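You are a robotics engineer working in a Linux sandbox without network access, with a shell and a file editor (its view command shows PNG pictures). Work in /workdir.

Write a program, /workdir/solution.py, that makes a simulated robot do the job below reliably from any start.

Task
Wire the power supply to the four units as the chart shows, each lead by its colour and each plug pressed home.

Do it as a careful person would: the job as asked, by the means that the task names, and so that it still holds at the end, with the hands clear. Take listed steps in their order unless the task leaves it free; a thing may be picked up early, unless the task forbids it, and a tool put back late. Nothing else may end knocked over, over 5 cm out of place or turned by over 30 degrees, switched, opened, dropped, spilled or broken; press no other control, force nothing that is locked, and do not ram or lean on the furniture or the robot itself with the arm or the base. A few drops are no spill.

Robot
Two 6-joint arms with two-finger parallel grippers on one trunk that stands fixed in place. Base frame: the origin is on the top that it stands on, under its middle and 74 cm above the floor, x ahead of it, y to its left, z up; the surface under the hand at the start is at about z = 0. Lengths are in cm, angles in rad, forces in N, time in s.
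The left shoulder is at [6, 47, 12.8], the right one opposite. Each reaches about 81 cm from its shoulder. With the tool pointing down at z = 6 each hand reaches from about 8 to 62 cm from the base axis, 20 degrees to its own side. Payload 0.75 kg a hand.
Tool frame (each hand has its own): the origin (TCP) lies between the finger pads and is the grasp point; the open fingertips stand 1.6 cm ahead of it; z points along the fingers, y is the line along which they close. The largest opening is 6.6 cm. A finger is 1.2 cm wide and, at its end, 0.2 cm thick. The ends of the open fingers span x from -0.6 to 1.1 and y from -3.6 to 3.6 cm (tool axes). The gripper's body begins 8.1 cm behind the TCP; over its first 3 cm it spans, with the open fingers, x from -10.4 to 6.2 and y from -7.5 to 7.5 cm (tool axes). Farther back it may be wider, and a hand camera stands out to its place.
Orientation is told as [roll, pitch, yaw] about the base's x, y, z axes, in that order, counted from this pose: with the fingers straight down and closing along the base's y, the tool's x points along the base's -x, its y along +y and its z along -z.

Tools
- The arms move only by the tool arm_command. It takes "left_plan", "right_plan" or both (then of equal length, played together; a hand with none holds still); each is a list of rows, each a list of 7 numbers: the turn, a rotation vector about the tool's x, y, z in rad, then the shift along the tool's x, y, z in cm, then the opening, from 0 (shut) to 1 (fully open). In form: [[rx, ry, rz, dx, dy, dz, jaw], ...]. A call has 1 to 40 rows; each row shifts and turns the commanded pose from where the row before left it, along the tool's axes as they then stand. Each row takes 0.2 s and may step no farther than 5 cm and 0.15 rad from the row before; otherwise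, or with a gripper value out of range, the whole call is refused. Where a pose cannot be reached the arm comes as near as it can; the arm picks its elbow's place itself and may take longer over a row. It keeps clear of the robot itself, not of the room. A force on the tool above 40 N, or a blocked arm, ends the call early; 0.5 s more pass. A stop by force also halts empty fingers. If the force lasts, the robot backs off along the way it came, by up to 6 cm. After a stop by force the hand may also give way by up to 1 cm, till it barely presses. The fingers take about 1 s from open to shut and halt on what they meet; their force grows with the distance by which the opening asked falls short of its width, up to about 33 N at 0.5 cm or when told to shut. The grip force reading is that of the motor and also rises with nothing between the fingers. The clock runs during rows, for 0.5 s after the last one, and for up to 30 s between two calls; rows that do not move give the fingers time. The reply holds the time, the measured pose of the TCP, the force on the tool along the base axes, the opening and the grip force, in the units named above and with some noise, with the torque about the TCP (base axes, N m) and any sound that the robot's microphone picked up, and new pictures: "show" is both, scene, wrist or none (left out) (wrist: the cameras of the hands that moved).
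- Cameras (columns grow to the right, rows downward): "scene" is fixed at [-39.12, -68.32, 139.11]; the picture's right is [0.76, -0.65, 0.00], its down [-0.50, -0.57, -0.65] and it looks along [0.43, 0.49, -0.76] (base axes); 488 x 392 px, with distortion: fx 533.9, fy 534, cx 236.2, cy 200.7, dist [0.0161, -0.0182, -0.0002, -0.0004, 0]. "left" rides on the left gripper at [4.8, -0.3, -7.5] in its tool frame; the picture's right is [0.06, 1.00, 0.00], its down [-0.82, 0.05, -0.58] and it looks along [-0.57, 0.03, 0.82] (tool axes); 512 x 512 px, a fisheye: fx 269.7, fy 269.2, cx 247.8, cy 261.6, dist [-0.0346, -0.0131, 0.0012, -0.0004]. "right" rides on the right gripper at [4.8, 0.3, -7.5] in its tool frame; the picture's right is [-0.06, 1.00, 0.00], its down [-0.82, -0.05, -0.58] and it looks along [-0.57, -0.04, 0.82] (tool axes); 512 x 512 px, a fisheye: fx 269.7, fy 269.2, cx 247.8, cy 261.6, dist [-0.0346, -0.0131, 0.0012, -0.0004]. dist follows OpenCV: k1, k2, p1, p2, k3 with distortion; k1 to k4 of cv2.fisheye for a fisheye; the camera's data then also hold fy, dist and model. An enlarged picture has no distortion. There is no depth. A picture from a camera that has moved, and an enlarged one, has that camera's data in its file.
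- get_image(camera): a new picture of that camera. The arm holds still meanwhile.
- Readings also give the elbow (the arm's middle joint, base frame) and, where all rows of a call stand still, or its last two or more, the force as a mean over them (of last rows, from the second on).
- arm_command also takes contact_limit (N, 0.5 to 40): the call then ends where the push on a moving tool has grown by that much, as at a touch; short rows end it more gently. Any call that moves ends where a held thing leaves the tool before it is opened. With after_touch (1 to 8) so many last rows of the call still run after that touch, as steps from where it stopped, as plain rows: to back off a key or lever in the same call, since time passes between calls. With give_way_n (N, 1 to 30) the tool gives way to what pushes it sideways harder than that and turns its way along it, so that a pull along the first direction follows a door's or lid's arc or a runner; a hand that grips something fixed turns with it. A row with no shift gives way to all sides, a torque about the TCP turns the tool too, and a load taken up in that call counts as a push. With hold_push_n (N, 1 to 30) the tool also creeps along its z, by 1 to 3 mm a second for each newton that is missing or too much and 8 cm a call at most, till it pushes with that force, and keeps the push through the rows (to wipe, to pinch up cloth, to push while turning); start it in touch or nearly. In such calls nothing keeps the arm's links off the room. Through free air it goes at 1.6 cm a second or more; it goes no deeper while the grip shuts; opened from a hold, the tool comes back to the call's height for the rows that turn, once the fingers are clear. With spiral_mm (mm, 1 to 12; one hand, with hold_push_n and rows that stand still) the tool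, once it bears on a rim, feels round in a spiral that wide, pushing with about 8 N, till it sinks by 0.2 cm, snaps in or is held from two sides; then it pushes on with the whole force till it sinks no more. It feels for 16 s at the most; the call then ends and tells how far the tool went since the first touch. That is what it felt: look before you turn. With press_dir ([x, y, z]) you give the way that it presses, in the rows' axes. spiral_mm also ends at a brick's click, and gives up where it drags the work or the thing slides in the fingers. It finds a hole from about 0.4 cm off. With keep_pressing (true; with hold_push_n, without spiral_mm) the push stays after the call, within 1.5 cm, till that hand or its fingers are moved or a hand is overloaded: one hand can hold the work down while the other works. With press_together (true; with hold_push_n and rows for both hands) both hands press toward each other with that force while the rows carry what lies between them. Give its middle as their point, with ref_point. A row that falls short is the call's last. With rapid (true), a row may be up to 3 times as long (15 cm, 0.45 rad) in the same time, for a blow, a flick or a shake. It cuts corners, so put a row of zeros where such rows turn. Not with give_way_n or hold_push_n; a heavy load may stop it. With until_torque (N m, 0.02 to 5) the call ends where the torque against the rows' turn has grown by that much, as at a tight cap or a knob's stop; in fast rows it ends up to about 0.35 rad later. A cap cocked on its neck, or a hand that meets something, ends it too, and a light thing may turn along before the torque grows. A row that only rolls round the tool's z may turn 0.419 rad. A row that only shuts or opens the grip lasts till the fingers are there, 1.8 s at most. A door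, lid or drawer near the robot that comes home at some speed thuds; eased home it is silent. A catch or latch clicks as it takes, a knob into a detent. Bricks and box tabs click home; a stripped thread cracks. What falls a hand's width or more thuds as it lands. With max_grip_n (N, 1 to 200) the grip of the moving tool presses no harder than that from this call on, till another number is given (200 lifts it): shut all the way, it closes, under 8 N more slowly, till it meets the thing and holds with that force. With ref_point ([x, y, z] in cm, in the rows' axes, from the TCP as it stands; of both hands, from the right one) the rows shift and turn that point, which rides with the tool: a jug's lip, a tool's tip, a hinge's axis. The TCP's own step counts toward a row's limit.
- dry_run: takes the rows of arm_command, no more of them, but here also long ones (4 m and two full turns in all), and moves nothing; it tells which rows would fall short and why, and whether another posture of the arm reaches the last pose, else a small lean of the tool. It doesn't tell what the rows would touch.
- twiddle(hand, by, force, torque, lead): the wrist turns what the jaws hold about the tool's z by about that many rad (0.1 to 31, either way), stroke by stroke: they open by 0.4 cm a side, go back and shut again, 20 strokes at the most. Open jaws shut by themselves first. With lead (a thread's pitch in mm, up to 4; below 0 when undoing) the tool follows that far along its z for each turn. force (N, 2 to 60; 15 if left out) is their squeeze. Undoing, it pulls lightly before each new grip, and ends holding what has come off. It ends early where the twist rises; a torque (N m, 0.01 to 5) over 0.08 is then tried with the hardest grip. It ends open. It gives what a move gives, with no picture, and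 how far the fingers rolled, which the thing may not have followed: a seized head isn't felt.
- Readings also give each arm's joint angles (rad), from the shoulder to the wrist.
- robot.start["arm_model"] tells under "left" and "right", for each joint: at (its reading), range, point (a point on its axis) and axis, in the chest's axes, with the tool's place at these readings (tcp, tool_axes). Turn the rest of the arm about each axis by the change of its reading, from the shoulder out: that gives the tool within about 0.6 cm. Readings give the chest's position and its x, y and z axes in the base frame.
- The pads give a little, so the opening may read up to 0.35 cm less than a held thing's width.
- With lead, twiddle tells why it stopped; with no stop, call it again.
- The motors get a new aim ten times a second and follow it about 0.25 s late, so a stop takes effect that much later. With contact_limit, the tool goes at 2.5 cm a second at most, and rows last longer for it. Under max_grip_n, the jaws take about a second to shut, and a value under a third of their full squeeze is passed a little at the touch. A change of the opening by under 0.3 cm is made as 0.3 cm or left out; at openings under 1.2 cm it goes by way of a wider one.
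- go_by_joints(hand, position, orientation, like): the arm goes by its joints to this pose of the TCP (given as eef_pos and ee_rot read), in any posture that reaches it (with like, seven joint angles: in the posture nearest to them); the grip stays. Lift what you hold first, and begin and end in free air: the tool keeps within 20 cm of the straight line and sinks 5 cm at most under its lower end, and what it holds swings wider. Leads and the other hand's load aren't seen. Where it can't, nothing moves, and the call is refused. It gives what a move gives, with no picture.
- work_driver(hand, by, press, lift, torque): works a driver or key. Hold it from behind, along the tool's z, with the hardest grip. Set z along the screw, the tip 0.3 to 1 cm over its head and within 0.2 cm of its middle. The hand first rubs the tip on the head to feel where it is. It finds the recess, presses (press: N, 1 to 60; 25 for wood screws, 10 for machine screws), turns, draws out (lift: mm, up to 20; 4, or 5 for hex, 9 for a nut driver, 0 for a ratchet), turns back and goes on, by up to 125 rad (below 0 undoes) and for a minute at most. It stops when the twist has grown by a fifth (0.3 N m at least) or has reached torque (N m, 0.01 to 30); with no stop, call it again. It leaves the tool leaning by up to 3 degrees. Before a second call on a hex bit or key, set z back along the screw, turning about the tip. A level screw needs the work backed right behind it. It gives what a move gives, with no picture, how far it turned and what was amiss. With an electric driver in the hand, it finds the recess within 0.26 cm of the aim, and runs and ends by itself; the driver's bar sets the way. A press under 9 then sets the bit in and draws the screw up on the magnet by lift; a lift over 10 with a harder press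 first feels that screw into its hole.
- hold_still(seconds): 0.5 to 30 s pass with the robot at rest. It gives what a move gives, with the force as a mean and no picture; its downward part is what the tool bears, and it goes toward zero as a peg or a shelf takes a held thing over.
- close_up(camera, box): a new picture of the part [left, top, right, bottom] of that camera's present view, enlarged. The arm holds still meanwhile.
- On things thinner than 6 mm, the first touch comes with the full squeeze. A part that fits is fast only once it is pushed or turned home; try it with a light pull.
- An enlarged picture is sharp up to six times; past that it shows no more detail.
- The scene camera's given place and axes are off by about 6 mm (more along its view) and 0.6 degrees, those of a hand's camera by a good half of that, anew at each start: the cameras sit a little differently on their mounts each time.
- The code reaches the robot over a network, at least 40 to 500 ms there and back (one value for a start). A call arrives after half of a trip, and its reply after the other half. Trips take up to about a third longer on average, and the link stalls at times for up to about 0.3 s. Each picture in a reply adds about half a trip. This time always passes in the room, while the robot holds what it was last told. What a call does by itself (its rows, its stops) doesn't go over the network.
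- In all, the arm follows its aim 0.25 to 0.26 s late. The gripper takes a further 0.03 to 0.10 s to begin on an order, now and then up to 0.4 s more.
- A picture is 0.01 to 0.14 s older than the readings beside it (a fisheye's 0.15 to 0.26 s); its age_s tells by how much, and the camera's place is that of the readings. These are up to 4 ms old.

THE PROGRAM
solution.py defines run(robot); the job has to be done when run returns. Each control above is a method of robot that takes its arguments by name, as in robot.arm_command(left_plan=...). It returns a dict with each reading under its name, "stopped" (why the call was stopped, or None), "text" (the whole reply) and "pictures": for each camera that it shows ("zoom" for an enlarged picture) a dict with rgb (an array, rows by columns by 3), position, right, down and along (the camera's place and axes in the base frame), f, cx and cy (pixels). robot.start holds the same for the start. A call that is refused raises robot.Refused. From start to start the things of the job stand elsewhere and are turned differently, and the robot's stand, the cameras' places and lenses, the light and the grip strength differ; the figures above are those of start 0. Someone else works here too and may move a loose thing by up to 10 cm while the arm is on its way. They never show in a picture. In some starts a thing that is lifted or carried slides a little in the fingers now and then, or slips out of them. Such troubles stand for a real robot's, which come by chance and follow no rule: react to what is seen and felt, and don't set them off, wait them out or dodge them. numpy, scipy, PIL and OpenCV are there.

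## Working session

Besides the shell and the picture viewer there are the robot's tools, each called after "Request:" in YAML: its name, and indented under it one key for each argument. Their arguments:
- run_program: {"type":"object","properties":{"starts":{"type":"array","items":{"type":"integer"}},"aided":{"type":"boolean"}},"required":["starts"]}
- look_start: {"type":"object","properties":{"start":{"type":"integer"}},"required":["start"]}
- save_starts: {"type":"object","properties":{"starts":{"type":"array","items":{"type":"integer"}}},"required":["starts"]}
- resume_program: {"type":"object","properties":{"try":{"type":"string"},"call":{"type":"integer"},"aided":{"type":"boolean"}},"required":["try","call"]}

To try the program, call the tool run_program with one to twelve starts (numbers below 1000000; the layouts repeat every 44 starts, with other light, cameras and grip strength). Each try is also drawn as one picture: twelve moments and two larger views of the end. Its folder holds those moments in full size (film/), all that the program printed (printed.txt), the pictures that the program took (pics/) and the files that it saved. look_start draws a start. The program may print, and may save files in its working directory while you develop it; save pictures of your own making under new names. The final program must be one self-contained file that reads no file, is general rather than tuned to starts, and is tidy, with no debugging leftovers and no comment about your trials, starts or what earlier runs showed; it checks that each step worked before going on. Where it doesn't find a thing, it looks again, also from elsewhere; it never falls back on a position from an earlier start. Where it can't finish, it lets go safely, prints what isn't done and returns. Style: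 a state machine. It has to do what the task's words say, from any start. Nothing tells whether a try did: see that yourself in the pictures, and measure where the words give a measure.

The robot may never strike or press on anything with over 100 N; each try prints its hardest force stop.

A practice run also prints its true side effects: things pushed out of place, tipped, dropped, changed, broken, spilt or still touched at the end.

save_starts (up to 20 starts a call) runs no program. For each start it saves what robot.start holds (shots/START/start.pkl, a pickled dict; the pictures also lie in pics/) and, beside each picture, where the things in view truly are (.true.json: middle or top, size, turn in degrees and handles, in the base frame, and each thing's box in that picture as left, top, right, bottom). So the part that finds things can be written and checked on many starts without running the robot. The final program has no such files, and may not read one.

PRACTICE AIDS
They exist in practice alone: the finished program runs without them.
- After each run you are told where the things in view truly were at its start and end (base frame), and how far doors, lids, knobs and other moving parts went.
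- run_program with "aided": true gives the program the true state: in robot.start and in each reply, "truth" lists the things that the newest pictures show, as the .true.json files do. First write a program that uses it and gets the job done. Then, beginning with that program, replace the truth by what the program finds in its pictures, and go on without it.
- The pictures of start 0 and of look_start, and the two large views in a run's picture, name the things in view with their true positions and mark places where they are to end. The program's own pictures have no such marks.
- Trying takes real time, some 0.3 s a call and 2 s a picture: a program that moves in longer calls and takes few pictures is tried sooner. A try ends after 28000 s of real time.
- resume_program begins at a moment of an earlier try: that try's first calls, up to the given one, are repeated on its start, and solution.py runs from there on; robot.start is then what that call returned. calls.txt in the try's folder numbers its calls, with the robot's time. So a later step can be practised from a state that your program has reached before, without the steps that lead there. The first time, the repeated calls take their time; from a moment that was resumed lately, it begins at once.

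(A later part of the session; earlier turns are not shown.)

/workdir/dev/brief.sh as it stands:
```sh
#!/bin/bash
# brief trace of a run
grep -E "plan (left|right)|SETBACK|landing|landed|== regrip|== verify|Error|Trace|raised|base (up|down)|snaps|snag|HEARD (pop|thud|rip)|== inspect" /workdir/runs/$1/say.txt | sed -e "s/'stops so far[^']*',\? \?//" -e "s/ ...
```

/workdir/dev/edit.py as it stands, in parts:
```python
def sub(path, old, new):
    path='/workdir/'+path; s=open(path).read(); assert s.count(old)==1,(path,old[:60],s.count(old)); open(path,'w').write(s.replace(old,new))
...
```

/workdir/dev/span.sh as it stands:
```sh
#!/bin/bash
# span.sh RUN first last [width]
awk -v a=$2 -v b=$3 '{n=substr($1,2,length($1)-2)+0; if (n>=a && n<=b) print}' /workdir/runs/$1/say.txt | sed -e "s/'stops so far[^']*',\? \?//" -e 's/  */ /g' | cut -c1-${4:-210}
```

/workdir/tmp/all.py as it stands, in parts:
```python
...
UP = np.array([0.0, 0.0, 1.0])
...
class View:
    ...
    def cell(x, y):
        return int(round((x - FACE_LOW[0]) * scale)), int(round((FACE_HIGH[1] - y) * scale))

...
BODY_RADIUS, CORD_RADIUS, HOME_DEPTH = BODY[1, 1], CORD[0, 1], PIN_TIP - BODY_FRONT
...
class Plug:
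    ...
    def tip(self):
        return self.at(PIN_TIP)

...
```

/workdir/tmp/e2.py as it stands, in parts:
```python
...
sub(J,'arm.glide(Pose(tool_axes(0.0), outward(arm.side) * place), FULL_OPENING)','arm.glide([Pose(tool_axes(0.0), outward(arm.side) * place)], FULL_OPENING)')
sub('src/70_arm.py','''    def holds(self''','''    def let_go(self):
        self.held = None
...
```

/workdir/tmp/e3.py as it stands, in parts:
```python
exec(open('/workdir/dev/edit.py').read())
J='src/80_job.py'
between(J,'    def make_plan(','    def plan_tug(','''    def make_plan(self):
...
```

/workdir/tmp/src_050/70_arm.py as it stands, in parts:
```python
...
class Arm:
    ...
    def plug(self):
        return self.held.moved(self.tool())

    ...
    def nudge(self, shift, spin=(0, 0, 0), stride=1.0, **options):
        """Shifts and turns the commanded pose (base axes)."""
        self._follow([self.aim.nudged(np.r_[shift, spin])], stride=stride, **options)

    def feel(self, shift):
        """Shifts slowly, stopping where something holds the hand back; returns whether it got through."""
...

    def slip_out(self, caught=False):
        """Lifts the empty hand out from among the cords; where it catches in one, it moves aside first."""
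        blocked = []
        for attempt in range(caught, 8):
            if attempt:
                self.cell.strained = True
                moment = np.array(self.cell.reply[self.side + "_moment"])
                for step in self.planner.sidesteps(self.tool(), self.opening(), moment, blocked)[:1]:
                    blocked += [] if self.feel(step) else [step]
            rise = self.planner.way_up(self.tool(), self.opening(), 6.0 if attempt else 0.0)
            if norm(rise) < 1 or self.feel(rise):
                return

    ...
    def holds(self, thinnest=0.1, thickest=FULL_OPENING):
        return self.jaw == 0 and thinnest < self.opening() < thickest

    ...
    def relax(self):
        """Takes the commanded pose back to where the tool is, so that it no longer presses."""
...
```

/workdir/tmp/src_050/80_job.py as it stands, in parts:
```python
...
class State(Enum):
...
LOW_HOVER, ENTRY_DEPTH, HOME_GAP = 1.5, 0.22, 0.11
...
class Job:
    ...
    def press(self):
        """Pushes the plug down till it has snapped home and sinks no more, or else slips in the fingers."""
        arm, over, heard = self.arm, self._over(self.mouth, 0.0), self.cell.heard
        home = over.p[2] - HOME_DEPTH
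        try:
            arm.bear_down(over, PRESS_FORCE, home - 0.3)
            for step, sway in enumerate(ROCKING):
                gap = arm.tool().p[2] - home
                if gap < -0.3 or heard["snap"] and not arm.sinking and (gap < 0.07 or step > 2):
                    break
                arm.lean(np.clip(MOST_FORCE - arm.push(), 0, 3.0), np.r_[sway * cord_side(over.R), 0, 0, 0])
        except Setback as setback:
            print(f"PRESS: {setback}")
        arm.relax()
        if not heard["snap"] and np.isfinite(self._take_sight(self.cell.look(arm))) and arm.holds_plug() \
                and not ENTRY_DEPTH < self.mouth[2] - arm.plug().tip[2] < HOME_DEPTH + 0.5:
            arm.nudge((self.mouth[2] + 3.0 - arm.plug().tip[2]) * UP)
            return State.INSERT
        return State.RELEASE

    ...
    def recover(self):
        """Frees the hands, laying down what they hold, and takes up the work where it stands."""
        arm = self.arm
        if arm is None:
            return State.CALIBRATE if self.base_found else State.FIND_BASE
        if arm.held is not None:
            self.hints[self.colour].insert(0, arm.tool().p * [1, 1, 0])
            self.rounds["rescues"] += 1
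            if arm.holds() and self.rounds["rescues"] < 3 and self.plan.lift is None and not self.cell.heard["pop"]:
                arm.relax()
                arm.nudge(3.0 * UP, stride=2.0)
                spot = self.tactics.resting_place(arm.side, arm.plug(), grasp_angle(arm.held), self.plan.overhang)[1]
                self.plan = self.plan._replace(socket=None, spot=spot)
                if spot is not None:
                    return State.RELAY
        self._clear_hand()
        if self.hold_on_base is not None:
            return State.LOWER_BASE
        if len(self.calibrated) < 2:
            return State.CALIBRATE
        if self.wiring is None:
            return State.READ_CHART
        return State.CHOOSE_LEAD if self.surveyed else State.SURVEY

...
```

```bash
cd /workdir && for s in 72 95 96 151 103; do echo "--- $s"; dev/brief.sh 050_start$s 175 | grep -v "landing\|landed\|verify"; done; grep -c " snag " runs/050_*/say.txt
```

```text
--- 72
[34] plan left 52 cost 6.5 yellow [35.81 32.47 0.76] HEATER 
[75] plan left 58 cost 5.2 yellow [18.39 3.75 0.84] C 
[118] == inspect yellow t=201 wall=481
[133] plan left 52 cost 6.9 blue [44.97 43.94 0.72] PUMP 
[181] plan left 52 cost 2.6 blue [43.13 34.35 2.03] B 
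[220] plan right 52 cost 16.3 green [ 32.94 -21.39 0.57] BRUSH 
[252] snag [-0.17 -0.36 12. ] [34.7 12.49 10.11] [4.6 5.5 3.2]
[253] snag [-8. 0. -2.] [33.34 12.46 8.19] [ -8.7 -11. -0.5]
[254] == inspect green t=432 wall=1134
[260] == inspect green t=442 wall=1152
[267] == regrip blue t=452 wall=1173
[297] == inspect blue t=491 wall=1335
[299] == inspect blue t=491 wall=1338
[302] == inspect blue t=495 wall=1345
[304] == inspect yellow t=495 wall=1349
[317] plan left 58 cost 10.5 green [21.07 23.94 0.85] D 
[331] !! SETBACK carry the green plug cannot be seated as it is held []
[343] plan left 90 cost 26.5 green [18.4 13.84 0.74] (array([16.59, 21.25, 0.64]), 165) 
[364] plan left 58 cost 10.2 green [16.48 21.85 0.75] D 
[375] !! SETBACK carry the green plug cannot be seated as it is held []
[387] plan left 90 cost 39.7 green [20.07 30.46 0.65] (array([28.79, 35.91, 0.64]), 105) 
[408] plan left 58 cost 27.3 green [27.35 37.34 0.8 ] D 
[419] !! SETBACK carry the green plug cannot be seated as it is held []
[432] plan left 58 cost 25.9 green [37.51 40.03 0.81] D 
[443] !! SETBACK carry the green plug cannot be seated as it is held []
[456] plan left 52 cost 9.6 green [21.78 16.71 0.97] D 
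[492] plan right 52 cost 16.9 red [19.6 -4.9 0.74] (array([ 7.71, -10.93, 0.64]), -150) 
[514] plan right 58 cost 17.1 red [ 7.67 -10.99 0.58] LAMP 
[556] == inspect red t=903 wall=2333
[584] == regrip red t=947 wall=2497
[607] == inspect red t=980 wall=2598
[620] plan left 64 cost 7.8 red [34.63 -6.35 0.56] A 
[662] wall 2793
--- 95
[40] plan left 90 cost 18.2 yellow [13.89 30.04 0.9 ] (array([37.42, 40.97, 0.64]), -60) LIFT right [ 9.9 -8.54 4.77]
[67] !! SETBACK raise_base the right arm was stopped ['stopped in row 1 (right hand): the held thing left the tool; the commanded pose is now the measured one']
[77] base down [([29.4, 20.1, 2.3], -89.0, 0)] TRUE [12.0, 33.7, 0.7] y118 t90 [14.4, 30.3, 0.8] y119 t82
[92] plan left -70 cost 12.1 yellow [13.64 30.22 0.88] (array([ 8.6 , 17.39, 0.64]), -30) 
[113] plan left 52 cost 5.7 yellow [ 8.27 17.61 0.96] HEATER 
[160] plan left 58 cost 3.1 yellow [ 6.15 16.24 1.27] C 
[197] plan left 52 cost 6.0 blue [31.42 49.8 0.68] PUMP 
[242] plan left 52 cost 2.9 blue [33.68 44.12 0.78] B 
[259] !! SETBACK pick the blue plug is not where it was []
[265] HEARD thud
[278] plan left 58 cost 2.9 blue [35.56 46.41 1.02] B 
[347] plan right 58 cost 14.1 green [26.09 -9.11 0.85] D 
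[394] plan left 58 cost 5.8 green [24.81 4.22 1.52] BRUSH 
[438] plan right -105 cost 20.3 red [35.62 -0.86 0.43] (array([21.74, -5.4 , 0.64]), -150) 
[460] plan left 64 cost 17.4 red [22.12 -5.23 0.81] LAMP 
[508] plan left 52 cost 4.7 red [27.93 -4.29 0.75] A 
[573] wall 2038
--- 96
[38] plan left -90 cost 10.6 yellow [ 8.25 25.46 0.63] (array([32.29, 40.96, 0.64]), -45) LIFT right [ 9.9 -7.9 5. ]
[69] raised [0.26 0.66 1.59] [-2.7, -5.1, -23.0] 5.59
[70] base up [([25.8, 13.5, 3.2], -84.0, 6)] TRUE [8.9, 29.7, 0.7] y74 t90 [8.1, 25.8, 4.1] y76 t90
[82] base down [([25.5, 13.5, 2.3], -84.0, 0)] TRUE [15.4, 37.6, 0.7] y-104 t90 [32.4, 41.6, 0.8] y-121 t84
[86] plan left 52 cost 10.8 yellow [32.31 41.72 0.88] HEATER 
[125] plan right 70 cost 15.9 yellow [ 9.21 10.67 0.95] (array([38.14, -5.59, 0.64]), 20) C 
[170] plan left 90 cost 12.6 blue [27.06 42.25 0.53] (array([25.19, 34.37, 0.64]), -120) 
[191] plan left 52 cost 7.2 blue [25.05 34.58 0.88] PUMP 
[238] plan left 58 cost 5.6 blue [22.9 39.25 0.7 ] B 
[252] !! SETBACK pick the blue plug is not where it was []
[271] plan left 28 cost 9.8 blue [12.98 27.65 1.36] B 
[283] !! SETBACK pick the blue plug lies too close to something []
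[287] !! SETBACK find_plugs the left arm was stopped ["left : row 1 (row 1: the arm would meet the robot's body; short by 1.8 cm and 0.0 rad)"]
[296] plan left 52 cost 8.9 blue [11.3 21.78 1.06] B 
[333] plan right 52 cost 14.8 green [ 18.59 -11.49 0.71] D 
[373] plan left 58 cost 7.9 green [28.83 -5.62 0.95] BRUSH 
[413] plan left 52 cost 19.0 red [10.32 -3.96 0.7 ] LAMP 
[460] !! SETBACK insert the red plug has turned too far in the fingers []
[472] plan left 44 cost 16.1 red [ 4.75 26.85 1.07] LAMP 
[509] plan left 52 cost 5.1 red [ 4.48 14.8 0.92] A 
[551] == inspect red t=873 wall=2435
[577] == regrip red t=909 wall=2555
[604] == inspect red t=939 wall=2646
[611] wall 2664
--- 151
[48] plan right 90 cost 5.7 red [18.02 3.81 0.61] (array([ 11.32, -11.49, 0.64]), 165) LIFT left [-9.9 -7.9 5. ]
[81] raised [ 1.12 -0.4 1.88] [-5.4, 5.9, -25.1] 5.59
[82] base up [([37.1, 13.6, 3.2], -88.0, 6)] TRUE [19.6, 7.6, 0.7] y66 t90 [17.7, 2.9, 2.8] y67 t89
[94] base down [([36.9, 13.5, 2.3], -88.0, 0)] TRUE [19.4, 2.0, 0.7] y23 t90 [11.3, -11.4, 0.7] y84 t90
[98] plan right 52 cost 6.0 red [ 11.27 -11.31 0.7 ] LAMP 
[135] plan left 58 cost 4.0 red [18.41 14.16 1.11] A 
[184] plan left -105 cost 11.9 yellow [16.95 20.8 0.76] (array([ 6.14, 12.42, 0.64]), 150) 
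[205] plan right 52 cost 7.0 yellow [ 6.36 12.2 0.68] HEATER 
[244] plan left 58 cost 5.0 yellow [17.88 8.66 1.09] C 
[280] plan left 52 cost 7.8 blue [18.65 38.93 0.81] PUMP 
[294] !! SETBACK carry the blue plug cannot be seated as it is held []
[306] plan left 52 cost 7.9 blue [11.08 22.9 0.82] PUMP 
[343] plan left 58 cost 4.7 blue [39.69 37.88 1. ] B 
[376] == inspect blue t=610 wall=1555
[386] plan right 52 cost 15.9 green [ 32.14 -13.84 0.89] D 
[398] HEARD thud
[399] !! SETBACK carry the right arm was stopped []
[407] plan right 58 cost 16.3 green [ 31.19 -13.51 0.86] D 
[445] plan left 58 cost 6.1 green [35.11 -6.06 1.26] BRUSH 
[493] == inspect green t=792 wall=1999
[497] wall 2012
--- 103
[34] plan left 52 cost 6.1 yellow [33.53 32.71 0.68] HEATER 
[76] plan left 58 cost 4.2 yellow [15.89 5.76 0.98] C 
[108] plan left 52 cost 5.3 blue [37.98 43.7 0.54] PUMP 
[146] plan left 52 cost 4.0 blue [44.3 37.02 0.56] B 
[185] plan right 58 cost 13.9 green [ 18.94 -16.93 0.79] BRUSH 
[196] !! SETBACK carry the green plug cannot be seated as it is held []
[208] plan left 44 cost 11.7 green [ 6.19 -6.94 0.76] BRUSH 
[229] !! SETBACK carry the green plug cannot be seated as it is held []
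[245] plan left 52 cost 11.7 green [ 8.49 11.91 0.92] BRUSH 
[283] plan right 58 cost 5.6 green [13.48 9.61 1.18] D 
[325] == inspect green t=480 wall=1377
[338] plan right 64 cost 9.5 green [37.57 -0.75 5.3 ] D 
[359] !! SETBACK carry the green plug cannot be seated as it is held []
[371] plan right 64 cost 5.4 green [22.07 6.14 1.42] D 
[399] !! SETBACK pick the green plug keeps moving away []
[407] plan right 90 cost 19.5 green [21.45 6.93 0.69] (array([12.13, 8.79, 0.64]), 120) D 
[458] plan right 52 cost 15.9 red [ 29.33 -11.94 0.55] LAMP 
[496] plan right 90 cost 18.9 red [ 35.66 -13.03 0.86] (array([10.87, 7.32, 0.64]), 180) 
[518] plan left 64 cost 5.5 red [10.75 7.56 1.07] A 
[563] wall 2339
runs/050_start101/say.txt:0
runs/050_start103/say.txt:0
runs/050_start104/say.txt:0
runs/050_start151/say.txt:0
runs/050_start72/say.txt:2
runs/050_start89/say.txt:0
runs/050_start91/say.txt:0
runs/050_start93/say.txt:0
runs/050_start94/say.txt:0
runs/050_start95/say.txt:0
runs/050_start96/say.txt:0
runs/050_start97/say.txt:3
```

```bash
cd /workdir && cat src/67_tactics.py
```

```text
# ---------------------------------------------------------------- planning for a lead

# A plug that is held this high and leans bends its cord to the lower side; the twin hangs free, this far aside.
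HANG_HEIGHT, HANG_ASIDE = 31.0, 6.5
# The cord keeps that bend, so the plug comes down to its socket in the plane of its lean. The ways of doing so: the
# lean, how far from the socket the twin meets the table, and the cost.
DESCENTS = np.array([(rad(50), 24.0, 0.0), (rad(30), 24.0, 0.6), (rad(50), 20.5, 1.2)])
# The cord then draws the twin in to this distance, and swings it by this share toward the hand's cord side.
LANDING_REACH, LANDING_SWING = 17.0, 0.12
# How low the hand can lean over the table, and the grasp's angle that this leaves a plug with.
LOWEST_ANGLE, PIVOT_ANGLE = rad(44), rad(62)
RELAY_COST, UNIT_OPENING, UNIT_GRIP_DEPTH = 3.0, 6.2, 1.2
Plan = namedtuple("Plan", "cost side plug grasp socket spot lift overhang", defaults=(None, None, None, 0.0))
Delivery = namedtuple("Delivery", "cost seat descent twin", defaults=(None, None))
Lift = namedtuple("Lift", "cost side grip tilt")


def awkwardness(angle):
    """Grasps near this angle keep the hand off the cord and give its camera a good view of pin and socket."""
    return ((angle - rad(52)) / rad(14 if angle < rad(52) else 9)) ** 2


def hanging_length(lean):
    """From the middle of a plug that leans so far from upright down to the tip of its hanging twin."""
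    return CORD_LENGTH + 2 * PIN_TIP + RELIEF_END * np.cos(lean) - 6 * (1 - np.sin(lean / 2))


def descending(held, home, R, bearings, ways, share):
    """The tool's axes and places with that share of each descent still to go; R are its axes with the plug at home."""
    leans, reaches = ways[:, :1], ways[:, 1:2]
    R = Rotation.from_rotvec(share * leans * np.cross(UP, level(bearings))).as_matrix() @ R
    end = home.centre + (HOVER + 2.5) * UP
    start = end * [1, 1, 0] + (reaches - HANG_ASIDE) * level(bearings) + hanging_length(leans) * UP
    return R, end + share * (start - end) - R @ held.centre


class Tactics:
    """Decides which arm takes which plug of a lead, and whether to a socket or first to a handier spot."""

    def __init__(self, room, colour, sockets, foot=None):
        self.room, self.colour, self.sockets, self.foot = room, colour, sockets, foot
        self.open = [number for number in sockets if number not in room.seated]
        self.kinematics = room.calibration.kinematics
        self.cleared = room.supposing(colour, [])
        self.spots, self.landings, self.delivery_costs = {}, {}, {}

    def _partner(self, number):
        return sum(self.sockets) - number

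    def _crowding(self, places):
        """The cost of letting a plug lie at each of the places."""
        free = self.cleared.distance(places + BODY_RADIUS * UP)
        cost = 4 * np.clip(1 - (free - 3) / 5, 0, 1) ** 2 + 3 * np.clip(1 - self.cleared.to_cords(places) / 5, 0, 1)
        return np.where((free > 3) & self.room.on_bench(places), cost, np.inf)

    def _seatings(self, planner, number, held):
        partner = self._partner(number)
        return planner.seatings(number, held, partner if partner in planner.room.seated else None)

    def _onward_costs(self, room, side, places, headings, angle):
        """The cost of seating a plug that lies at each of the places, once it is grasped at that angle."""
        grasp, held = lying_grasp(angle)
        numbers = [number for number in self.sockets if number not in room.seated]
        if len(numbers) == 2:
            if (side, angle) not in self.delivery_costs:
                costs = [delivery.cost for number in numbers for delivery in self.deliveries(side, grasp, held, number)]
                self.delivery_costs[side, angle] = min(costs, default=np.inf)
            return np.full(len(places), self.delivery_costs[side, angle] + awkwardness(angle))
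        costs, R, p = self._seatings(Planner(room, self.kinematics[side]), numbers[0], held)
        winding = carrying_cost(room.socket(self._partner(numbers[0])), places[:, None], -level(headings)[:, None],
                                p, cord_side(R))
        return (costs + winding).min(axis=-1) + awkwardness(angle)

    def _readiness(self, room, places, headings):
        """The cost of getting a plug that lies so into a socket, straight away or by way of a relay."""
        direct, carrying, cheapest = np.inf, 13.0, 20.0
        for side in SIDES:
            planner = Planner(room, self.kinematics[side])
            for angle in SEATING_ANGLES[2:]:
                onward = self._onward_costs(room, side, places, headings, angle)
                direct = np.minimum(direct, planner.lying_costs(places, headings, angle) + onward)
                cheapest = onward.min(initial=cheapest)
            for angle in rad([90, -90]):
                carrying = np.minimum(carrying, planner.lying_costs(places, headings, angle))
        return np.minimum(direct, carrying + 2 * RELAY_COST + cheapest)

    # ------------------------------------------------------------ straight to a socket

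    def _landings(self, number):
        """The best places and headings for the twin while the first plug goes into that socket, and their costs.

        They keep the cord stretched, as a slack loop topples and drags the twin along, and allow for its straying."""
        bearings = np.arange(36) * np.pi / 18

        def ring(reach, swing=0.0):
            return self.room.socket(number) * [1, 1, 0] + reach * level(bearings + swing)

        places = ring(LANDING_REACH)
        costs = self._crowding(places) + 0.4 * np.minimum(self._crowding(ring(DESCENTS[0, 1])), 8) \
            + sum(1.5 * np.clip(1 - self.room.to_base(ring(13.0, swing) + UP) / 3, 0, 1) for swing in (-0.4, 0, 0.4))
        free = np.isfinite(costs)
        skews = rad([-40, -20, 0, 20, 40])
        ready = self._readiness(self.room.supposing(self.colour, [], number), np.repeat(places[free], 5, axis=0),
                                (bearings[free, None] + skews).ravel())
        costs[free] += 0.6 * ready.reshape(-1, 5).mean(axis=1)
        best = np.argsort(costs)[:16]
        return places[best], bearings[best], costs[best]

    def deliveries(self, side, tool, held, number):
        """Tool poses for seating the held plug and, if its twin hangs from it, for coming down; the best first.

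        A cord that leaves the supply toward the chart comes to lean on it, and keeps the twin in that corner."""
        planner = Planner(self.cleared, self.kinematics[side])
        costs, R, p = self._seatings(planner, number, held)
        if len(self.open) == 1:
            costs += carrying_cost(self.room.socket(self._partner(number)), tool.p, cord_side(tool.R), p, cord_side(R))
        if len(self.open) == 1 or np.isinf(costs.min()):
            return [Delivery(costs[k], Pose(R[k], p[k])) for k in np.argsort(costs) if np.isfinite(costs[k])]
        if number not in self.landings:
            self.landings[number] = self._landings(number)
        costs += 7 * (number == self.sockets[0]) * (cord_side(R) @ self.room.calibration.base().R[:, 1] > 0)
        k, j, way = np.indices((len(R), len(self.landings[number][0]), len(DESCENTS))).reshape(3, -1)
        places, bearings, landing_costs = (values[j] for values in self.landings[number])
        skews = wrapped(bearings - heading_of(cord_side(R[k])))
        stages = [descending(held, self.room.home(number), R[k], bearings + LANDING_SWING * skews, DESCENTS[way], share)
                  for share in (1.0, 0.75, 0.5, 0.25, 0.0)]
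        skews = (1 + LANDING_SWING) * np.abs(skews)
        stages.insert(0, (stages[0][0], stages[0][1] * [1, 1, 0] + HANG_HEIGHT * UP))
        totals = costs[k] + landing_costs + DESCENTS[way, 2] * (1 + skews) + 0.5 * skews ** 2 + winding_cost(skews)
        likely = np.argsort(totals + 0.15 * sum(planner.strain(*stage) for stage in stages))[:30]
        cords = self.cleared.cords()
        totals = totals[likely] + 0.15 * sum(planner.cost(axes[likely], at[likely], cords=cords, room=1.5)
                                             for axes, at in stages)
        return sorted((Delivery(total, Pose(R[k[n]], p[k[n]]), [Pose(axes[n], at[n]) for axes, at in stages],
                                Plug(places[n] + BODY_RADIUS * UP, level(bearings[n])))
                       for n, total in zip(likely, totals) if np.isfinite(total)), key=by_cost)

    def _grasps(self, plugs, angles):
        for side, plug in itertools.product(SIDES, plugs):
            for grasp in Planner(self.room, self.kinematics[side]).grasps(plug, angles):
                yield side, plug, grasp

    def direct_plans(self):
        """Plans for seating a plug straight away, which takes a deep grasp."""
        plans = []
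        for side, plug, grasp in self._grasps(self.room.loose[self.colour], SEATING_ANGLES):
            held = plug.moved(grasp.pose.inverse())
            for number in self.open if bite(held) > 0.48 else ():
                plans += [Plan(grasp.cost + awkwardness(grasp.angle) + delivery.cost, side, plug, grasp, number)
                          for delivery in self.deliveries(side, grasp.pose, held, number)[:1]]
        return plans

    # ------------------------------------------------------------ to another spot on the table

    def _spots(self, plug):
        """Places and headings within the cord's easy reach, and the costs of laying the plug down so and of going on.

        A cord that runs round a foot is drawn out till it is too short for that. One that arches from a seated twin
        swings the plug into line, however it was laid, and may draw it back from a spot every time."""
        if plug in self.spots:
            return self.spots[plug]
        end = (self.room.twin(self.colour, plug) or plug).at(RELIEF_END)
        reaches = [12.0, 15.0, 18.0, 20.0] if self.foot is None else [18.0, 21.0, 24.0]
        bearings, reach = (values.ravel() for values in np.meshgrid(np.arange(24) * np.pi / 12, reaches))
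        places, skews = end * [1, 1, 0] + reach[:, None] * level(bearings), rad([-75, -50, -25, 0, 25, 50, 75])
        costs = self._crowding(places) + 0.15 * np.abs(reach - 18) \
            + sum(4 * (norm(places - tried, axis=1) < 7) for tried in self.room.tried_spots)
        free = np.isfinite(costs)
        places, headings = np.repeat(places[free], len(skews), axis=0), (bearings[free, None] + skews).ravel()
        moved, turned = norm(places - plug.centre, axis=1), angle_between(level(headings), plug.axis)
        costs = (costs[free, None] + 0.5 * np.abs(skews)).ravel() + 0.04 * moved + 0.3 * turned
        if self.foot is not None:
            detour = norm(end - self.foot) + norm(places + RELIEF_END * level(headings) - self.foot, axis=1)
            spare = np.clip(CORD_LENGTH + 2 - detour, 0, None)
            sequel = np.where(spare < 4, 1.5 * spare, np.inf)
        else:
            sequel = self._readiness(self.cleared, places, headings)
        if len(self.open) == 1:
            sequel = np.repeat(sequel.reshape(-1, len(skews)) @ [0, 0.12, 0.23, 0.3, 0.23, 0.12, 0], len(skews))
        sequel[moved < 6 if len(self.open) == 1 else (moved < 4) & (turned < 0.7)] = np.inf
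        toll = RELAY_COST * (2 * len(self.room.tried_spots) + (3 if len(self.open) == 1 else 0.3))
        self.spots[plug] = places, headings, costs, sequel + toll
        return self.spots[plug]

    def resting_place(self, side, plug, angle, overhang=0.0, pivoting=False):
        """The cost of the best spot for a plug that is grasped at that angle, so far behind it, and the plug there."""
        places, headings, costs, sequel = self._spots(plug)
        planner = Planner(self.cleared, self.kinematics[side])
        if pivoting:
            sequel = self._onward_costs(self.cleared, side, places, headings, PIVOT_ANGLE) + RELAY_COST \
                + planner.lying_costs(places, headings, LOWEST_ANGLE)
        costs = costs + sequel + planner.lying_costs(places - overhang * level(headings), headings, angle)
        for number in set(self.sockets) - set(self.open):
            costs[norm((places - self.room.socket(number))[:, :2], axis=1) > TETHER + 1.5 - 0.33 * overhang] = np.inf
        if not np.isfinite(costs).any():
            return np.inf, None
        k = np.argmin(costs)
        return costs[k], Plug(places[k] + BODY_RADIUS * UP, level(headings[k]))

    def pivoting_plans(self):
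        """Plans for a second plug that is turned in the fingers, against the table, and then seated."""
        plans, plugs = [], self.room.loose[self.colour] if len(self.open) == 1 else []
        for side, plug, grasp in self._grasps(plugs, CARRYING_ANGLES[CARRYING_ANGLES > SEATING_ANGLES[-1]]):
            cost, spot = self.resting_place(side, plug, grasp.angle, pivoting=True)
            plans += [] if spot is None else [Plan(grasp.cost + cost, side, plug, grasp, self.open[0], spot)]
        return plans

    def relay_plans(self):
        plans = []
        for side, plug, grasp in self._grasps(self.room.loose[self.colour], CARRYING_ANGLES):
            cost, spot = self.resting_place(side, plug, grasp.angle)
            plans += [] if spot is None else [Plan(grasp.cost + cost, side, plug, grasp, spot=spot)]
        return plans

    def tugging_plans(self, plug, run, usable):
        """Plans for moving the plug by its cord, which runs so from it and may be taken at the usable points."""
        plans = []
        for k in np.flatnonzero(usable[1:12]) + 1:
            piece, overhang = Plug(run[k], run[k - 1] - run[k + 1]), k - RELIEF_END
            for side, _, grasp in self._grasps([piece], CARRYING_ANGLES[1:]):
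                cost, spot = self.resting_place(side, plug, grasp.angle, overhang)
                if spot is not None:
                    plans.append(Plan(grasp.cost + cost + 0.4 * k, side, plug, grasp, spot=spot, overhang=overhang))
        return plans

    # ------------------------------------------------------------ out from behind a foot

    def _lifts(self):
        """Holds on a unit that tilt the foot off the table: a front foot about the rear ones, a rear foot sideways."""
        base = self.room.calibration.base()
        x, y, _ = base.local(self.foot)
        column = np.sign(x) * COLUMNS[-1]
        place, hinge, height = ([-column, -7.9], [x, -y, 0], 1.8) if y < 0 else ([column, -2.1], [-x, y, 0], 1.2)
        lever = np.array([x, y, 0]) - hinge
        R = turn(np.cross(lever, UP) * height / (lever @ lever))
        tilt = Pose(R, hinge - R @ hinge)
        for side, yaw, pitch in itertools.product(SIDES, rad([90, -90]), rad([-40, -20, 0, 20, 40])):
            R = tool_axes(yaw, pitch)
            grip = Pose(R, np.r_[place, TOP - UNIT_GRIP_DEPTH / 2] - (FINGERTIP - UNIT_GRIP_DEPTH / 2) * R[:, 2])
            poses = stacked([(base @ grip).shifted(height * UP) for height in (2.5, APPROACH)])
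            cost = Planner(self.room, self.kinematics[side]).cost(*poses, UNIT_OPENING, self.room.cords()).sum()
            if np.isfinite(cost):
                yield Lift(cost + 2 * pitch ** 2, side, grip, tilt)

    def freeing_plans(self):
        """Plans in which one hand tilts the base while the other draws the lead out."""
        plans, lifts = [], sorted(self._lifts(), key=by_cost)
        for lift in itertools.chain(*([lift for lift in lifts if lift.side == side][:2] for side in SIDES)):
            room = self.room.beside(self.kinematics[lift.side], self.room.calibration.base() @ lift.grip)
            plans += [plan._replace(cost=plan.cost + lift.cost, lift=lift)
                      for plan in Tactics(room, self.colour, self.sockets, self.foot).relay_plans()
                      if plan.side != lift.side]
        return plans
```

```bash
cd /workdir && cat dev/t_why.py; for r in "050_start72 327 331" "050_start72 372 375" "050_start103 193 196" "050_start103 226 229" "050_start151 291 294"; do echo "-- $r"; dev/span.sh $r 200; done
```

```text
# t_why.py run colour call call : plans from these views
exec(open('/workdir/dev/load.py').read())
run,colour=sys.argv[1:3]
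cell,views,tr=at_calls(run,list(map(int,sys.argv[3:])))
room=cell.room
wiring=_RUNS[run][1][0]['wiring']
found=PlugFinder(views,colour,cell.calibration.base()).search(lambda q: room.to_chart(np.linspace([v.pose.p for v in views],q,30)).min()>.4)
found=[p for p in found if all(norm(p.centre-room.home(n).centre)>2 for n in room.seated)]
room.loose[colour]=found[:sum(n not in room.seated for n in wiring[colour])]
print({SOCKET_NAMES[n]:room.socket(n) for n in wiring[colour]},[(p.centre,round(np.degrees(heading_of(p.axis)))) for p in room.loose[colour]])
T=Tactics(room,colour,wiring[colour])
for kind,plans in (('direct',T.direct_plans()),('pivot',T.pivoting_plans()),('relay',T.relay_plans())):
    for p in sorted(plans,key=by_cost)[:3]:
        print(kind,round(p.cost,1),p.side,round(np.degrees(p.grasp.angle)),'g',round(p.grasp.cost,1),SOCKET_NAMES[p.socket] if p.spot is None else (p.spot.centre,round(np.degrees(heading_of(p.spot.axis)))))
-- 050_start72 327 331
[329] loose [21.04 23.96 0.64] ax[-0.95 -0.31 -0.03] s0.96 inhand [-0.03 -0.18 1.01] F 5.6 TRUE [21.0, 24.3, 0.7] y108 t90 [33.9, 16.9, 6.0] y-173 t0
[330] grip 0.0 1.15 [21.38 24.39 1.52]
[331] picked 1.15 [-0.03 -0. 1.01] ax[ 0.87 -0. 0.5 ] s0.00
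[331] == carry green t=536 wall=1417
[331] !! SETBACK carry the green plug cannot be seated as it is held []
[331] == recover green t=536 wall=1417
-- 050_start72 372 375
[373] loose [16.51 21.88 0.64] ax[-0.96 -0.26 -0.12] s0.92 inhand [0.19 0.11 1.28] F 5.1 TRUE [16.4, 22.1, 0.8] y101 t84 [33.9, 16.9, 6.0] y-173 t0
[374] grip 0.0 1.15 [17.09 21.91 1.76]
[375] picked 1.15 [0.19 0. 1.28] ax[ 0.89 -0. 0.45] s0.00
[375] == carry green t=606 wall=1574
[375] !! SETBACK carry the green plug cannot be seated as it is held []
[375] == recover green t=606 wall=1574
-- 050_start103 193 196
[194] loose [ 18.98 -16.95 0.64] ax[-1. 0. -0.03] s0.97 inhand [ 0.11 -0.02 1.21] F 4.7 TRUE [18.6, -12.8, 0.7] y90 t90 [18.6, -16.9, 0.7] y90 t90
[195] grip 0.0 1.15 [ 19.59 -16.9 1.61]
[196] picked 1.15 [ 0.11 -0. 1.21] ax[0.87 0. 0.49] s0.00
[196] == carry green t=298 wall=737
[196] !! SETBACK carry the green plug cannot be seated as it is held []
[196] == recover green t=298 wall=737
-- 050_start103 226 229
[227] loose [ 5.85 -6.93 0.64] ax[-1. -0.05 -0.01] s0.97 inhand [-0.26 -0.02 1.28] F 3.7 TRUE [5.7, -7.0, 0.7] y94 t90 [6.7, -16.7, 0.7] y122 t90
[228] grip 0.0 1.15 [ 6.64 -6.88 1.72]
[229] picked 1.15 [-0.26 -0. 1.28] ax[ 0.69 -0. 0.72] s0.00
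[229] == carry green t=339 wall=835
[229] !! SETBACK carry the green plug cannot be seated as it is held []
[229] == recover green t=339 wall=838
-- 050_start151 291 294
[292] loose [18.58 38.92 0.64] ax[-0.89 0.46 -0.02] s0.97 inhand [0.09 0.01 1.04] F 6.2 TRUE [20.2, 42.6, 0.7] y63 t90 [18.3, 38.9, 0.7] y63 t90
[293] grip 0.0 1.16 [19.08 38.47 1.44]
[294] picked 1.13 [0.09 0. 1.04] ax[ 0.79 -0. 0.61] s0.00
[294] == carry blue t=485 wall=1188
[294] !! SETBACK carry the blue plug cannot be seated as it is held []
[294] == recover blue t=485 wall=1189
```

```bash
cd /workdir && sed -n 1,235p src/65_planner.py
```

```text
# ---------------------------------------------------------------- planning for one arm

# A grasp's angle lies between the fingers and the plug's pin, which then points to the camera's side.
SEATING_ANGLES = rad([28, 36, 44, 52, 58, 64])
CARRYING_ANGLES = rad([40, 52, 70, 90, 105, -70, -90, -105])
NARROW_OPENING, PINCH_OPENING, FULL_OPENING = 1.9, 2.6, 6.6
FINGERTIP, APPROACH, BACK_OFF, RELIEF_GRIP, HOVER, TETHER = 1.6, 7.0, 4.0, -1.93, 3.7, 20.0
# A plug on a taut cord cannot rise where it is, but can cross over the other leads in a dome this high.
DOMES = (0, 6, 12)
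Grasp = namedtuple("Grasp", "cost pose angle opening")


def by_cost(option):
    return option[0]


def stacked(poses):
    return np.array([pose.R for pose in poses]), np.array([pose.p for pose in poses])


def grasp_pose(plug, closing, angle, opening=PINCH_OPENING):
    """The tool round the plug, closing about along the given line, as deep as what it rests on lets it go."""
    y = unit(closing - (closing @ plug.axis) * plug.axis)
    if abs(plug.axis[2]) < 0.6 and abs(y[2]) < 0.2:
        flat = unit(np.cross(UP, plug.axis))
        y = flat * np.sign(flat @ y)
    z = np.cos(angle) * plug.axis + np.sin(angle) * np.cross(plug.axis, y)
    R = np.column_stack([np.cross(y, z), y, z])
    middle = plug.at(-0.15)
    lowest = middle[2] - plug.floor + min(-0.6 * R[2, 0], 0.8 * R[2, 0]) - abs(y[2]) * opening / 2
    depth = np.clip((lowest + 0.1) / max(-z[2], 0.1), 0.0, 0.55)
    return Pose(R, middle - (FINGERTIP - depth) * z)


def lying_grasp(angle):
    """The grasp of a plug that lies on the table at the origin, pointing along x, and that plug as it is held."""
    plug = Plug(BODY_RADIUS * UP, [1, 0, 0])
    pose = grasp_pose(plug, np.array([0, -np.sign(angle), 0]), angle)
    return pose, plug.moved(pose.inverse())


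def grasp_angle(held):
    return np.arctan2(held.axis[0], held.axis[2])


def bite(held):
    """How far the fingertips' corners reach beyond the held plug's axis."""
    onward = np.sign(held.axis[0]) * np.cross(held.axis, [0.0, 1.0, 0.0])
    return np.max((FINGER_HULL[:2] - held.centre) @ onward)


def held_by_relief(angle):
    """The plug in the tool's frame with the fingertips round its strain relief, where they bear on its shoulder."""
    axis = np.array([np.sin(angle), 0.0, np.cos(angle)])
    return Plug(np.array([0.45, 0.0, 1.3]) - RELIEF_GRIP * axis, axis)


def seating_pose(held, plug, turned):
    """The tool's pose, near the axes turned, that puts the held plug (tool frame) where plug is."""
    R = turn_onto(turned @ held.axis, plug.axis) @ turned
    return Pose(R, plug.centre - R @ held.centre)


def cord_side(R):
    """The level direction in which the cord leaves a hand that holds a plug with its pin to the camera's side."""
    return unit(np.cross(R[..., 1], UP))


def winding_cost(angle):
    """A cord that is drawn this far round from the cord's side wraps the fingers and hides the pin."""
    return np.clip((np.abs(angle) - rad(60)) / rad(40), 0, 4) ** 2


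def carrying_cost(anchor, start, start_side, end, end_side):
    """The cost of the winding that a cord tied at anchor gets on the direct way from start to end."""
    swing = wrapped(heading_of(anchor - end) - heading_of(anchor - start))
    wound = wrapped(heading_of(anchor - start) - heading_of(start_side)) + swing \
        - wrapped(heading_of(end_side) - heading_of(start_side))
    return winding_cost(wound) + 0.3 * winding_cost(swing)


def tether_cost(anchor, R, p, held):
    """The cost of a way for a plug whose cord ends at anchor.

    An anchor above the base's top is a seated plug, which must not be pulled at. Its cord stands in an arch, which
    the gripper's rail would pick up if the hand turned low down."""
    seated, stretch = anchor[2] > TOP + 2, norm(p + R @ held.at(RELIEF_END) - anchor, axis=1)
    if seated and stretch.max() > max(TETHER + 3, stretch[0] + 0.5):
        return np.inf
    sides = np.unwrap(heading_of(held.axis[0] * cord_side(R)))
    wound = np.unwrap(wrapped(heading_of(anchor - p) - sides))
    return np.clip(stretch - TETHER + 1, 0, None).sum() + winding_cost(wound).max() \
        + seated * np.abs(np.diff(sides)) @ np.clip((anchor[2] + 10 - p[1:, 2]) / 5, 0, 1.5)


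class Planner:
    """Rates tool poses and ways between them for one arm; the lower a cost the better, inf is impossible."""

    def __init__(self, room, kinematics):
        self.room, self.kinematics = room, kinematics

    def slack(self, R, p):
        """How far the arm is from being stretched, from a joint's end and from a straight wrist; 1 is ample."""
        q, _, _, spare = self.kinematics.solve(R, p)
        to_limit = np.minimum(q - self.kinematics.low, self.kinematics.high - q).min(axis=-1)
        return np.stack([(spare - 1.2) / 6.5, (to_limit - 0.06) / 0.35, (q[..., 4] - 0.15) / 0.45], axis=-1)

    def strain(self, R, p):
        slack = self.slack(R, p)
        return np.where(slack.min(axis=-1) > 0.1, 1.5 * np.sum(np.clip(1 - slack, 0, 1) ** 2, axis=-1), np.inf)

    def _balls(self, R, p, opening, held):
        balls = hand_balls(opening, held)
        _, elbow, wrist, _ = self.kinematics.solve(R, p)
        forearm = wrist[:, None] + np.array([0.2, 0.4, 0.6, 0.8])[:, None] * (elbow - wrist)[:, None]
        centres = np.concatenate([p[:, None] + np.einsum("nij,bj->nbi", R, balls[:, :3]), forearm], axis=1)
        return centres, np.r_[balls[:, 3], [FOREARM_RADIUS] * 4]

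    def clearance(self, R, p, opening, held=None, but=None):
        """How far the hand stays from hard things; the fingers' ends alone may reach the table or the base's top."""
        centres, radii = self._balls(R, p, opening, held)
        centres[..., 2] += np.where(radii < 1.0, np.where(centres[..., 2] > TOP - 0.3, 0.7, 0.0), 0.0)
        above = centres[..., 2] + np.where(radii < 1.0, 1.0, 0.0)
        return (np.minimum(self.room.distance(centres, but), above) - radii).min(axis=1)

    def drop(self, pose, opening, held):
        """How far the hand can sink from pose before it or the held plug meets something."""
        depths = np.arange(0.0, pose.p[2] + 1, 0.5)
        gaps = self.clearance(*stacked([pose.shifted(-depth * UP) for depth in depths]), opening, held)
        return depths[np.argmax(gaps < 1.5)]

    def brushing(self, R, p, opening, cords):
        """Roughly how many cm of the cords the hand would push aside."""
        raised = np.concatenate([cord[cord[:, 2] > 1.5] for cord in cords] + [np.zeros((0, 3))])
        if not len(raised):
            return np.zeros(len(p))
        centres, radii = self._balls(R, p, opening, None)
        gaps = (cdist(centres.reshape(-1, 3), raised).reshape(len(p), -1, len(raised)) - radii[:, None]).min(axis=1)
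        return np.clip(1 - gaps / 2, 0, 1.5).sum(axis=1)

    def cost(self, R, p, opening=PINCH_OPENING, cords=(), but=None, room=0.25):
        total = self.strain(R, p)
        able = np.isfinite(total)
        if able.any():
            spare = self.clearance(R[able], p[able], opening, but=but) - room
            total[able] += np.where(spare > 0, 1 / (0.3 + np.clip(spare, 0, 3)), np.inf) \
                + 0.27 * self.brushing(R[able], p[able], opening, cords)
        return total

    def allows(self, pose, opening, but=None):
        """Whether a pose that has come about unplanned will just do."""
        R, p = stacked([pose])
        return self.slack(R, p).min() > 0 and self.clearance(R, p, opening, but=but)[0] > -0.15

    def _with_access(self, R, p, shifts, opening, cords, but):
        """The cost of poses that the hand also has to reach from the shifted ones."""
        costs = self.cost(R, p, opening, cords, but)
        for shift in shifts:
            able = np.isfinite(costs)
            if able.any():
                costs[able] += 0.3 * self.cost(R[able], (p + shift)[able], opening, cords, but)
        return costs

    def grasp_costs(self, R, p, opening=PINCH_OPENING, but=None):
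        return self._with_access(R, p, (-APPROACH * R[..., 2], 5 * UP), opening, self.room.cords(), but)

    def lying_costs(self, places, headings, angle):
        """The cost of that grasp for plugs lying at the places."""
        pose, spins = lying_grasp(angle)[0], turns_about(UP, headings)
        return self.grasp_costs(spins @ pose.R, places + spins @ pose.p)

    def grasps(self, plug, angles):
        """The best grasp of the plug at each of the angles that has one."""
        flat, other = across(plug.axis)
        closings = [np.cos(a) * flat + np.sin(a) * other for a in np.arange(24) * np.pi / 12]

        def best(angle, opening):
            poses = [grasp_pose(plug, closing, angle, opening) for closing in closings]
            R, p = stacked(poses)
            bites = np.array([bite(plug.moved(pose.inverse())) for pose in poses])
            lowest = p[:, 2] + FINGERTIP * R[:, 2, 2] - np.abs(R[:, 2, 1]) * opening / 2
            usable = (lowest > plug.floor - 0.2) & (bites > min(0.3, plug.centre[2])) & (R[:, 2, 2] < -0.35)
            costs = np.where(usable, 2 * np.abs(R[:, 2, 1]) + 10 * np.clip(0.6 - bites, 0, None), np.inf)
            if usable.any():
                costs[usable] += self.grasp_costs(R[usable], p[usable], opening, plug.centre)
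            return Grasp(costs.min() + PINCH_OPENING - opening, poses[costs.argmin()], angle, opening)

        found = [min(best(angle, PINCH_OPENING), best(angle, NARROW_OPENING), key=by_cost) for angle in angles]
        return [grasp for grasp in found if np.isfinite(grasp.cost)]

    def seatings(self, number, held, partner=None):
        """Costs, axes and places of the tool, all round the socket, with the held plug pressed home.

        A plug that stands under the fingers hides the socket from the hand's camera."""
        home = self.room.home(number)
        R = turns_about(UP, np.arange(36) * np.pi / 18) @ turn_onto(held.axis, -UP)
        p = home.centre - R @ held.centre
        cords = self.room.cords() + ([] if partner is None else [cord_between(home, self.room.home(partner))])
        costs = self._with_access(R, p, (2 * HOVER * UP, -APPROACH * R[..., 2]), PINCH_OPENING, cords, home.centre)
        for other in set(self.room.seated) - {number}:
            way = self.room.socket(number) - self.room.socket(other)
            costs += 12 * (norm(way) < 8) * np.clip(1.5 - angle_between(way, cord_side(R)) / rad(15), 0, 1)
        return costs, R, p

    def rakes(self, number, side):
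        """Costs, poses and directions for drawing the fingertips over the top toward side, astride the seated plug."""
        home, options = self.room.home(number), []
        for skew, flip, pitch in itertools.product(rad([-30, -15, 0, 15, 30]), (0, np.pi), rad([-20, -10, 0, 10, 20])):
            R, way = tool_axes(heading_of(side) + skew + flip, pitch), level(heading_of(side) + skew)
            pose = Pose(R, home.at(BODY_FRONT - 0.7 * abs(pitch)) - (1.2 + abs(skew)) * way - FINGERTIP * R[:, 2])
            cost = self.grasp_costs(*stacked([pose]), PINCH_OPENING, home.centre)[0] + 4 * abs(skew) + 6 * abs(pitch)
            options += [(cost, pose, way)] if np.isfinite(cost) else []
        return options

    def retreat(self, pose):
        """The shift that takes the open fingers off a plug: along them if it can, so that no cord stays hooked."""
        back, inward = -pose.R[:, 2], unit((self.kinematics.shoulder - pose.p) * [1, 1, 0])
        shifts = np.array([BACK_OFF * back + 0.5 * UP, 2 * back + 3 * UP, 4 * UP + inward, 3 * (UP + inward)])
        return shifts[np.argmax(np.isfinite(self.strain(np.array([pose.R] * len(shifts)), pose.p + shifts)))]

    def way_up(self, pose, opening, least):
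        """The shift that lifts the hand at least so far and out from among the cords, or as far as the arm can."""
        rises = np.arange(0.0, 17.0, 2.0)
        R, p = stacked([self._raised(pose.R, pose.p, pose.p[2] + rise) for rise in rises])
        clear = (self.brushing(R, p, opening, self.room.cords()) < 1) & (rises >= least)
        return p[np.argmax(clear | np.r_[np.isinf(self.strain(R, p))[1:], True])] - pose.p

    def sidesteps(self, pose, opening, moment, blocked):
        """Free shifts that slacken a cord which hangs on the hand with that moment; the likeliest to shed it first."""
        shifts = 8 * level(np.arange(8) * np.pi / 4) - 2 * UP
        levers, exits = np.moveaxis(HOOKS @ pose.R.T, 1, 0)
        doubts = 0.3 * self.room.slack_over(pose.p + levers) + angle_between(np.cross(levers, -UP), moment * [1, 1, 0])
        R = np.array([pose.R] * len(shifts))
```

```bash
cd /workdir && cat dev/edit.py && python - <<'E'
exec(open('dev/edit.py').read())
import inspect
E
grep -n "snaps" runs/050_start97/say.txt | cut -c1-300
```

```text
def sub(path, old, new):
    path='/workdir/'+path; s=open(path).read(); assert s.count(old)==1,(path,old[:60],s.count(old)); open(path,'w').write(s.replace(old,new))
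def between(path, start, end, new):
    """replace from start up to (not including) end"""
    path='/workdir/'+path; s=open(path).read(); assert s.count(start)==1,(path,start,s.count(start))
    i=s.index(start); j=len(s) if end is None else s.index(end,i+1); open(path,'w').write(s[:i]+new+s[j:])
652:[657] snaps [(28, 0), (52, 0), (91, 1), (130, 2), (193, 3), (218, 3), (256, 4), (297, 5), (368, 5), (410, 5), (422, 5), (503, 6), (527, 6), (548, 6), (596, 7), (652, 8), (656, 8)] wall 2335
```

```bash
cd /workdir && python - <<'E'
exec(open('dev/edit.py').read())
sub('src/70_arm.py','''    def slip_out(self, caught=False):''','''    def comes_free(self):
        """Lifts the held plug a little; returns whether a light pull did it."""
        self.relax()
        return self.feel(4.5 * UP)

    def slip_out(self, caught=False):''')
sub('src/80_job.py','''        """Pushes the plug down till it has snapped home and sinks no more, or else slips in the fingers."""
''','''        """Pushes the plug down till it has snapped home and sinks no more, or else slips in the fingers.

        If the pin seems to have missed the hole, a light pull tells whether it has."""
''')
sub('src/80_job.py','''                if gap < -0.3 or heard["snap"] and not arm.sinking and (gap < 0.07 or step > 2):
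                    break
''','''                at_rest = not arm.sinking and (gap < 0.07 or step > 2)
                if (at_rest or gap < -0.5) if heard["snap"] else gap < -0.3:
                    break
''')
sub('src/80_job.py','''                and not ENTRY_DEPTH < self.mouth[2] - arm.plug().tip[2] < HOME_DEPTH + 0.5:
            arm.nudge((self.mouth[2] + 3.0 - arm.plug().tip[2]) * UP)
            return State.INSERT
''','''                and not ENTRY_DEPTH < self.mouth[2] - arm.plug().tip[2] < HOME_DEPTH + 0.5 and arm.comes_free():
            return State.INSERT
''')
sub('src/80_job.py','''            if arm.holds() and self.rounds["rescues"] < 3 and self.plan.lift is None and not self.cell.heard["pop"]:
                arm.relax()
                arm.nudge(3.0 * UP, stride=2.0)
''','''            if arm.holds() and self.rounds["rescues"] < 3 and self.plan.lift is None and not self.cell.heard["pop"] \\
                    and arm.comes_free():
''')
E
awk 'length>120' src/*.py; ./build.sh "RESUME=('050_start97', 297)" "STOP['calls']=130"; sed -n '/RESUME/p' dev/trace.py | head
```

```text
RESUME = None
    try: (restore(robot, *RESUME) if RESUME else Job(robot)).run()
```

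Request:
resume_program:
  try: "050_start97"
  call: 297
  aided: true

```text
start 97: the program ran to its end; ended at 581 s after 134 calls; force stops 0; side effects: none; picture: runs/051_start97/film.png
truly, at the start (base frame, cm): red lead middle [44.3, -6.5, 0.3]; red plug middle [37.9, -3.4, 0.7], turned 81.0 degrees; red plug middle [37.2, -7.5, 0.7], turned 81.0 degrees; blue lead middle [37.0, 47.6, 0.3]; blue plug middle [28.0, 49.1, 0.7], turned 94.0 degrees; blue plug middle [28.2, 44.9, 0.7], turned 94.0 degrees; yellow lead middle [40.4, 37.9, 0.3]; yellow plug middle [31.5, 40.0, 0.7], turned 90.0 degrees; yellow plug middle [31.5, 35.8, 0.7], turned 90.0 degrees; green lead middle [23.7, -8.0, 0.3]; green plug middle [14.8, -10.2, 0.7], turned 117.0 degrees; green plug middle [16.7, -13.9, 0.7], turned 117.0 degrees; machine base middle [36.5, 14.2, 2.3], turned -94.0 degrees; new temperature probe middle [32.0, -31.1, 2.8], turned -94.0 degrees; wiring chart middle [60.3, 10.4, 13.3], turned -102.0 degrees; probe holder middle [32.0, -31.1, 1.2], turned -94.0 degrees
truly, at the end (base frame, cm): red lead middle [27.9, 9.1, 6.3]; red plug middle [23.9, 11.5, 1.1], turned -112.0 degrees; red plug middle [32.1, 11.2, 6.0], turned -82.0 degrees; blue lead middle [39.7, 23.0, 8.4]; blue plug middle [32.9, 24.3, 6.0], turned 87.0 degrees; blue plug middle [41.9, 17.2, 6.0], turned 14.0 degrees; yellow lead middle [34.0, 10.4, 8.7]; yellow plug middle [31.7, 4.6, 6.0], turned -63.0 degrees; yellow plug middle [41.5, 10.6, 6.0], turned 1.0 degrees; green lead middle [37.6, 11.7, 7.8]; green plug middle [32.5, 17.8, 6.0], turned -65.0 degrees; green plug middle [41.0, 4.0, 6.0], turned -159.0 degrees; machine base middle [36.5, 14.2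, 2.3], turned -94.0 degrees; head cover middle [28.7, -51.1, 6.7], turned -94.0 degrees; new temperature probe middle [32.0, -31.1, 2.8], turned -94.0 degrees; probe holder middle [32.0, -31.1, 1.2], turned -94.0 degrees
FREE_CORD: the left arm was stopped
```

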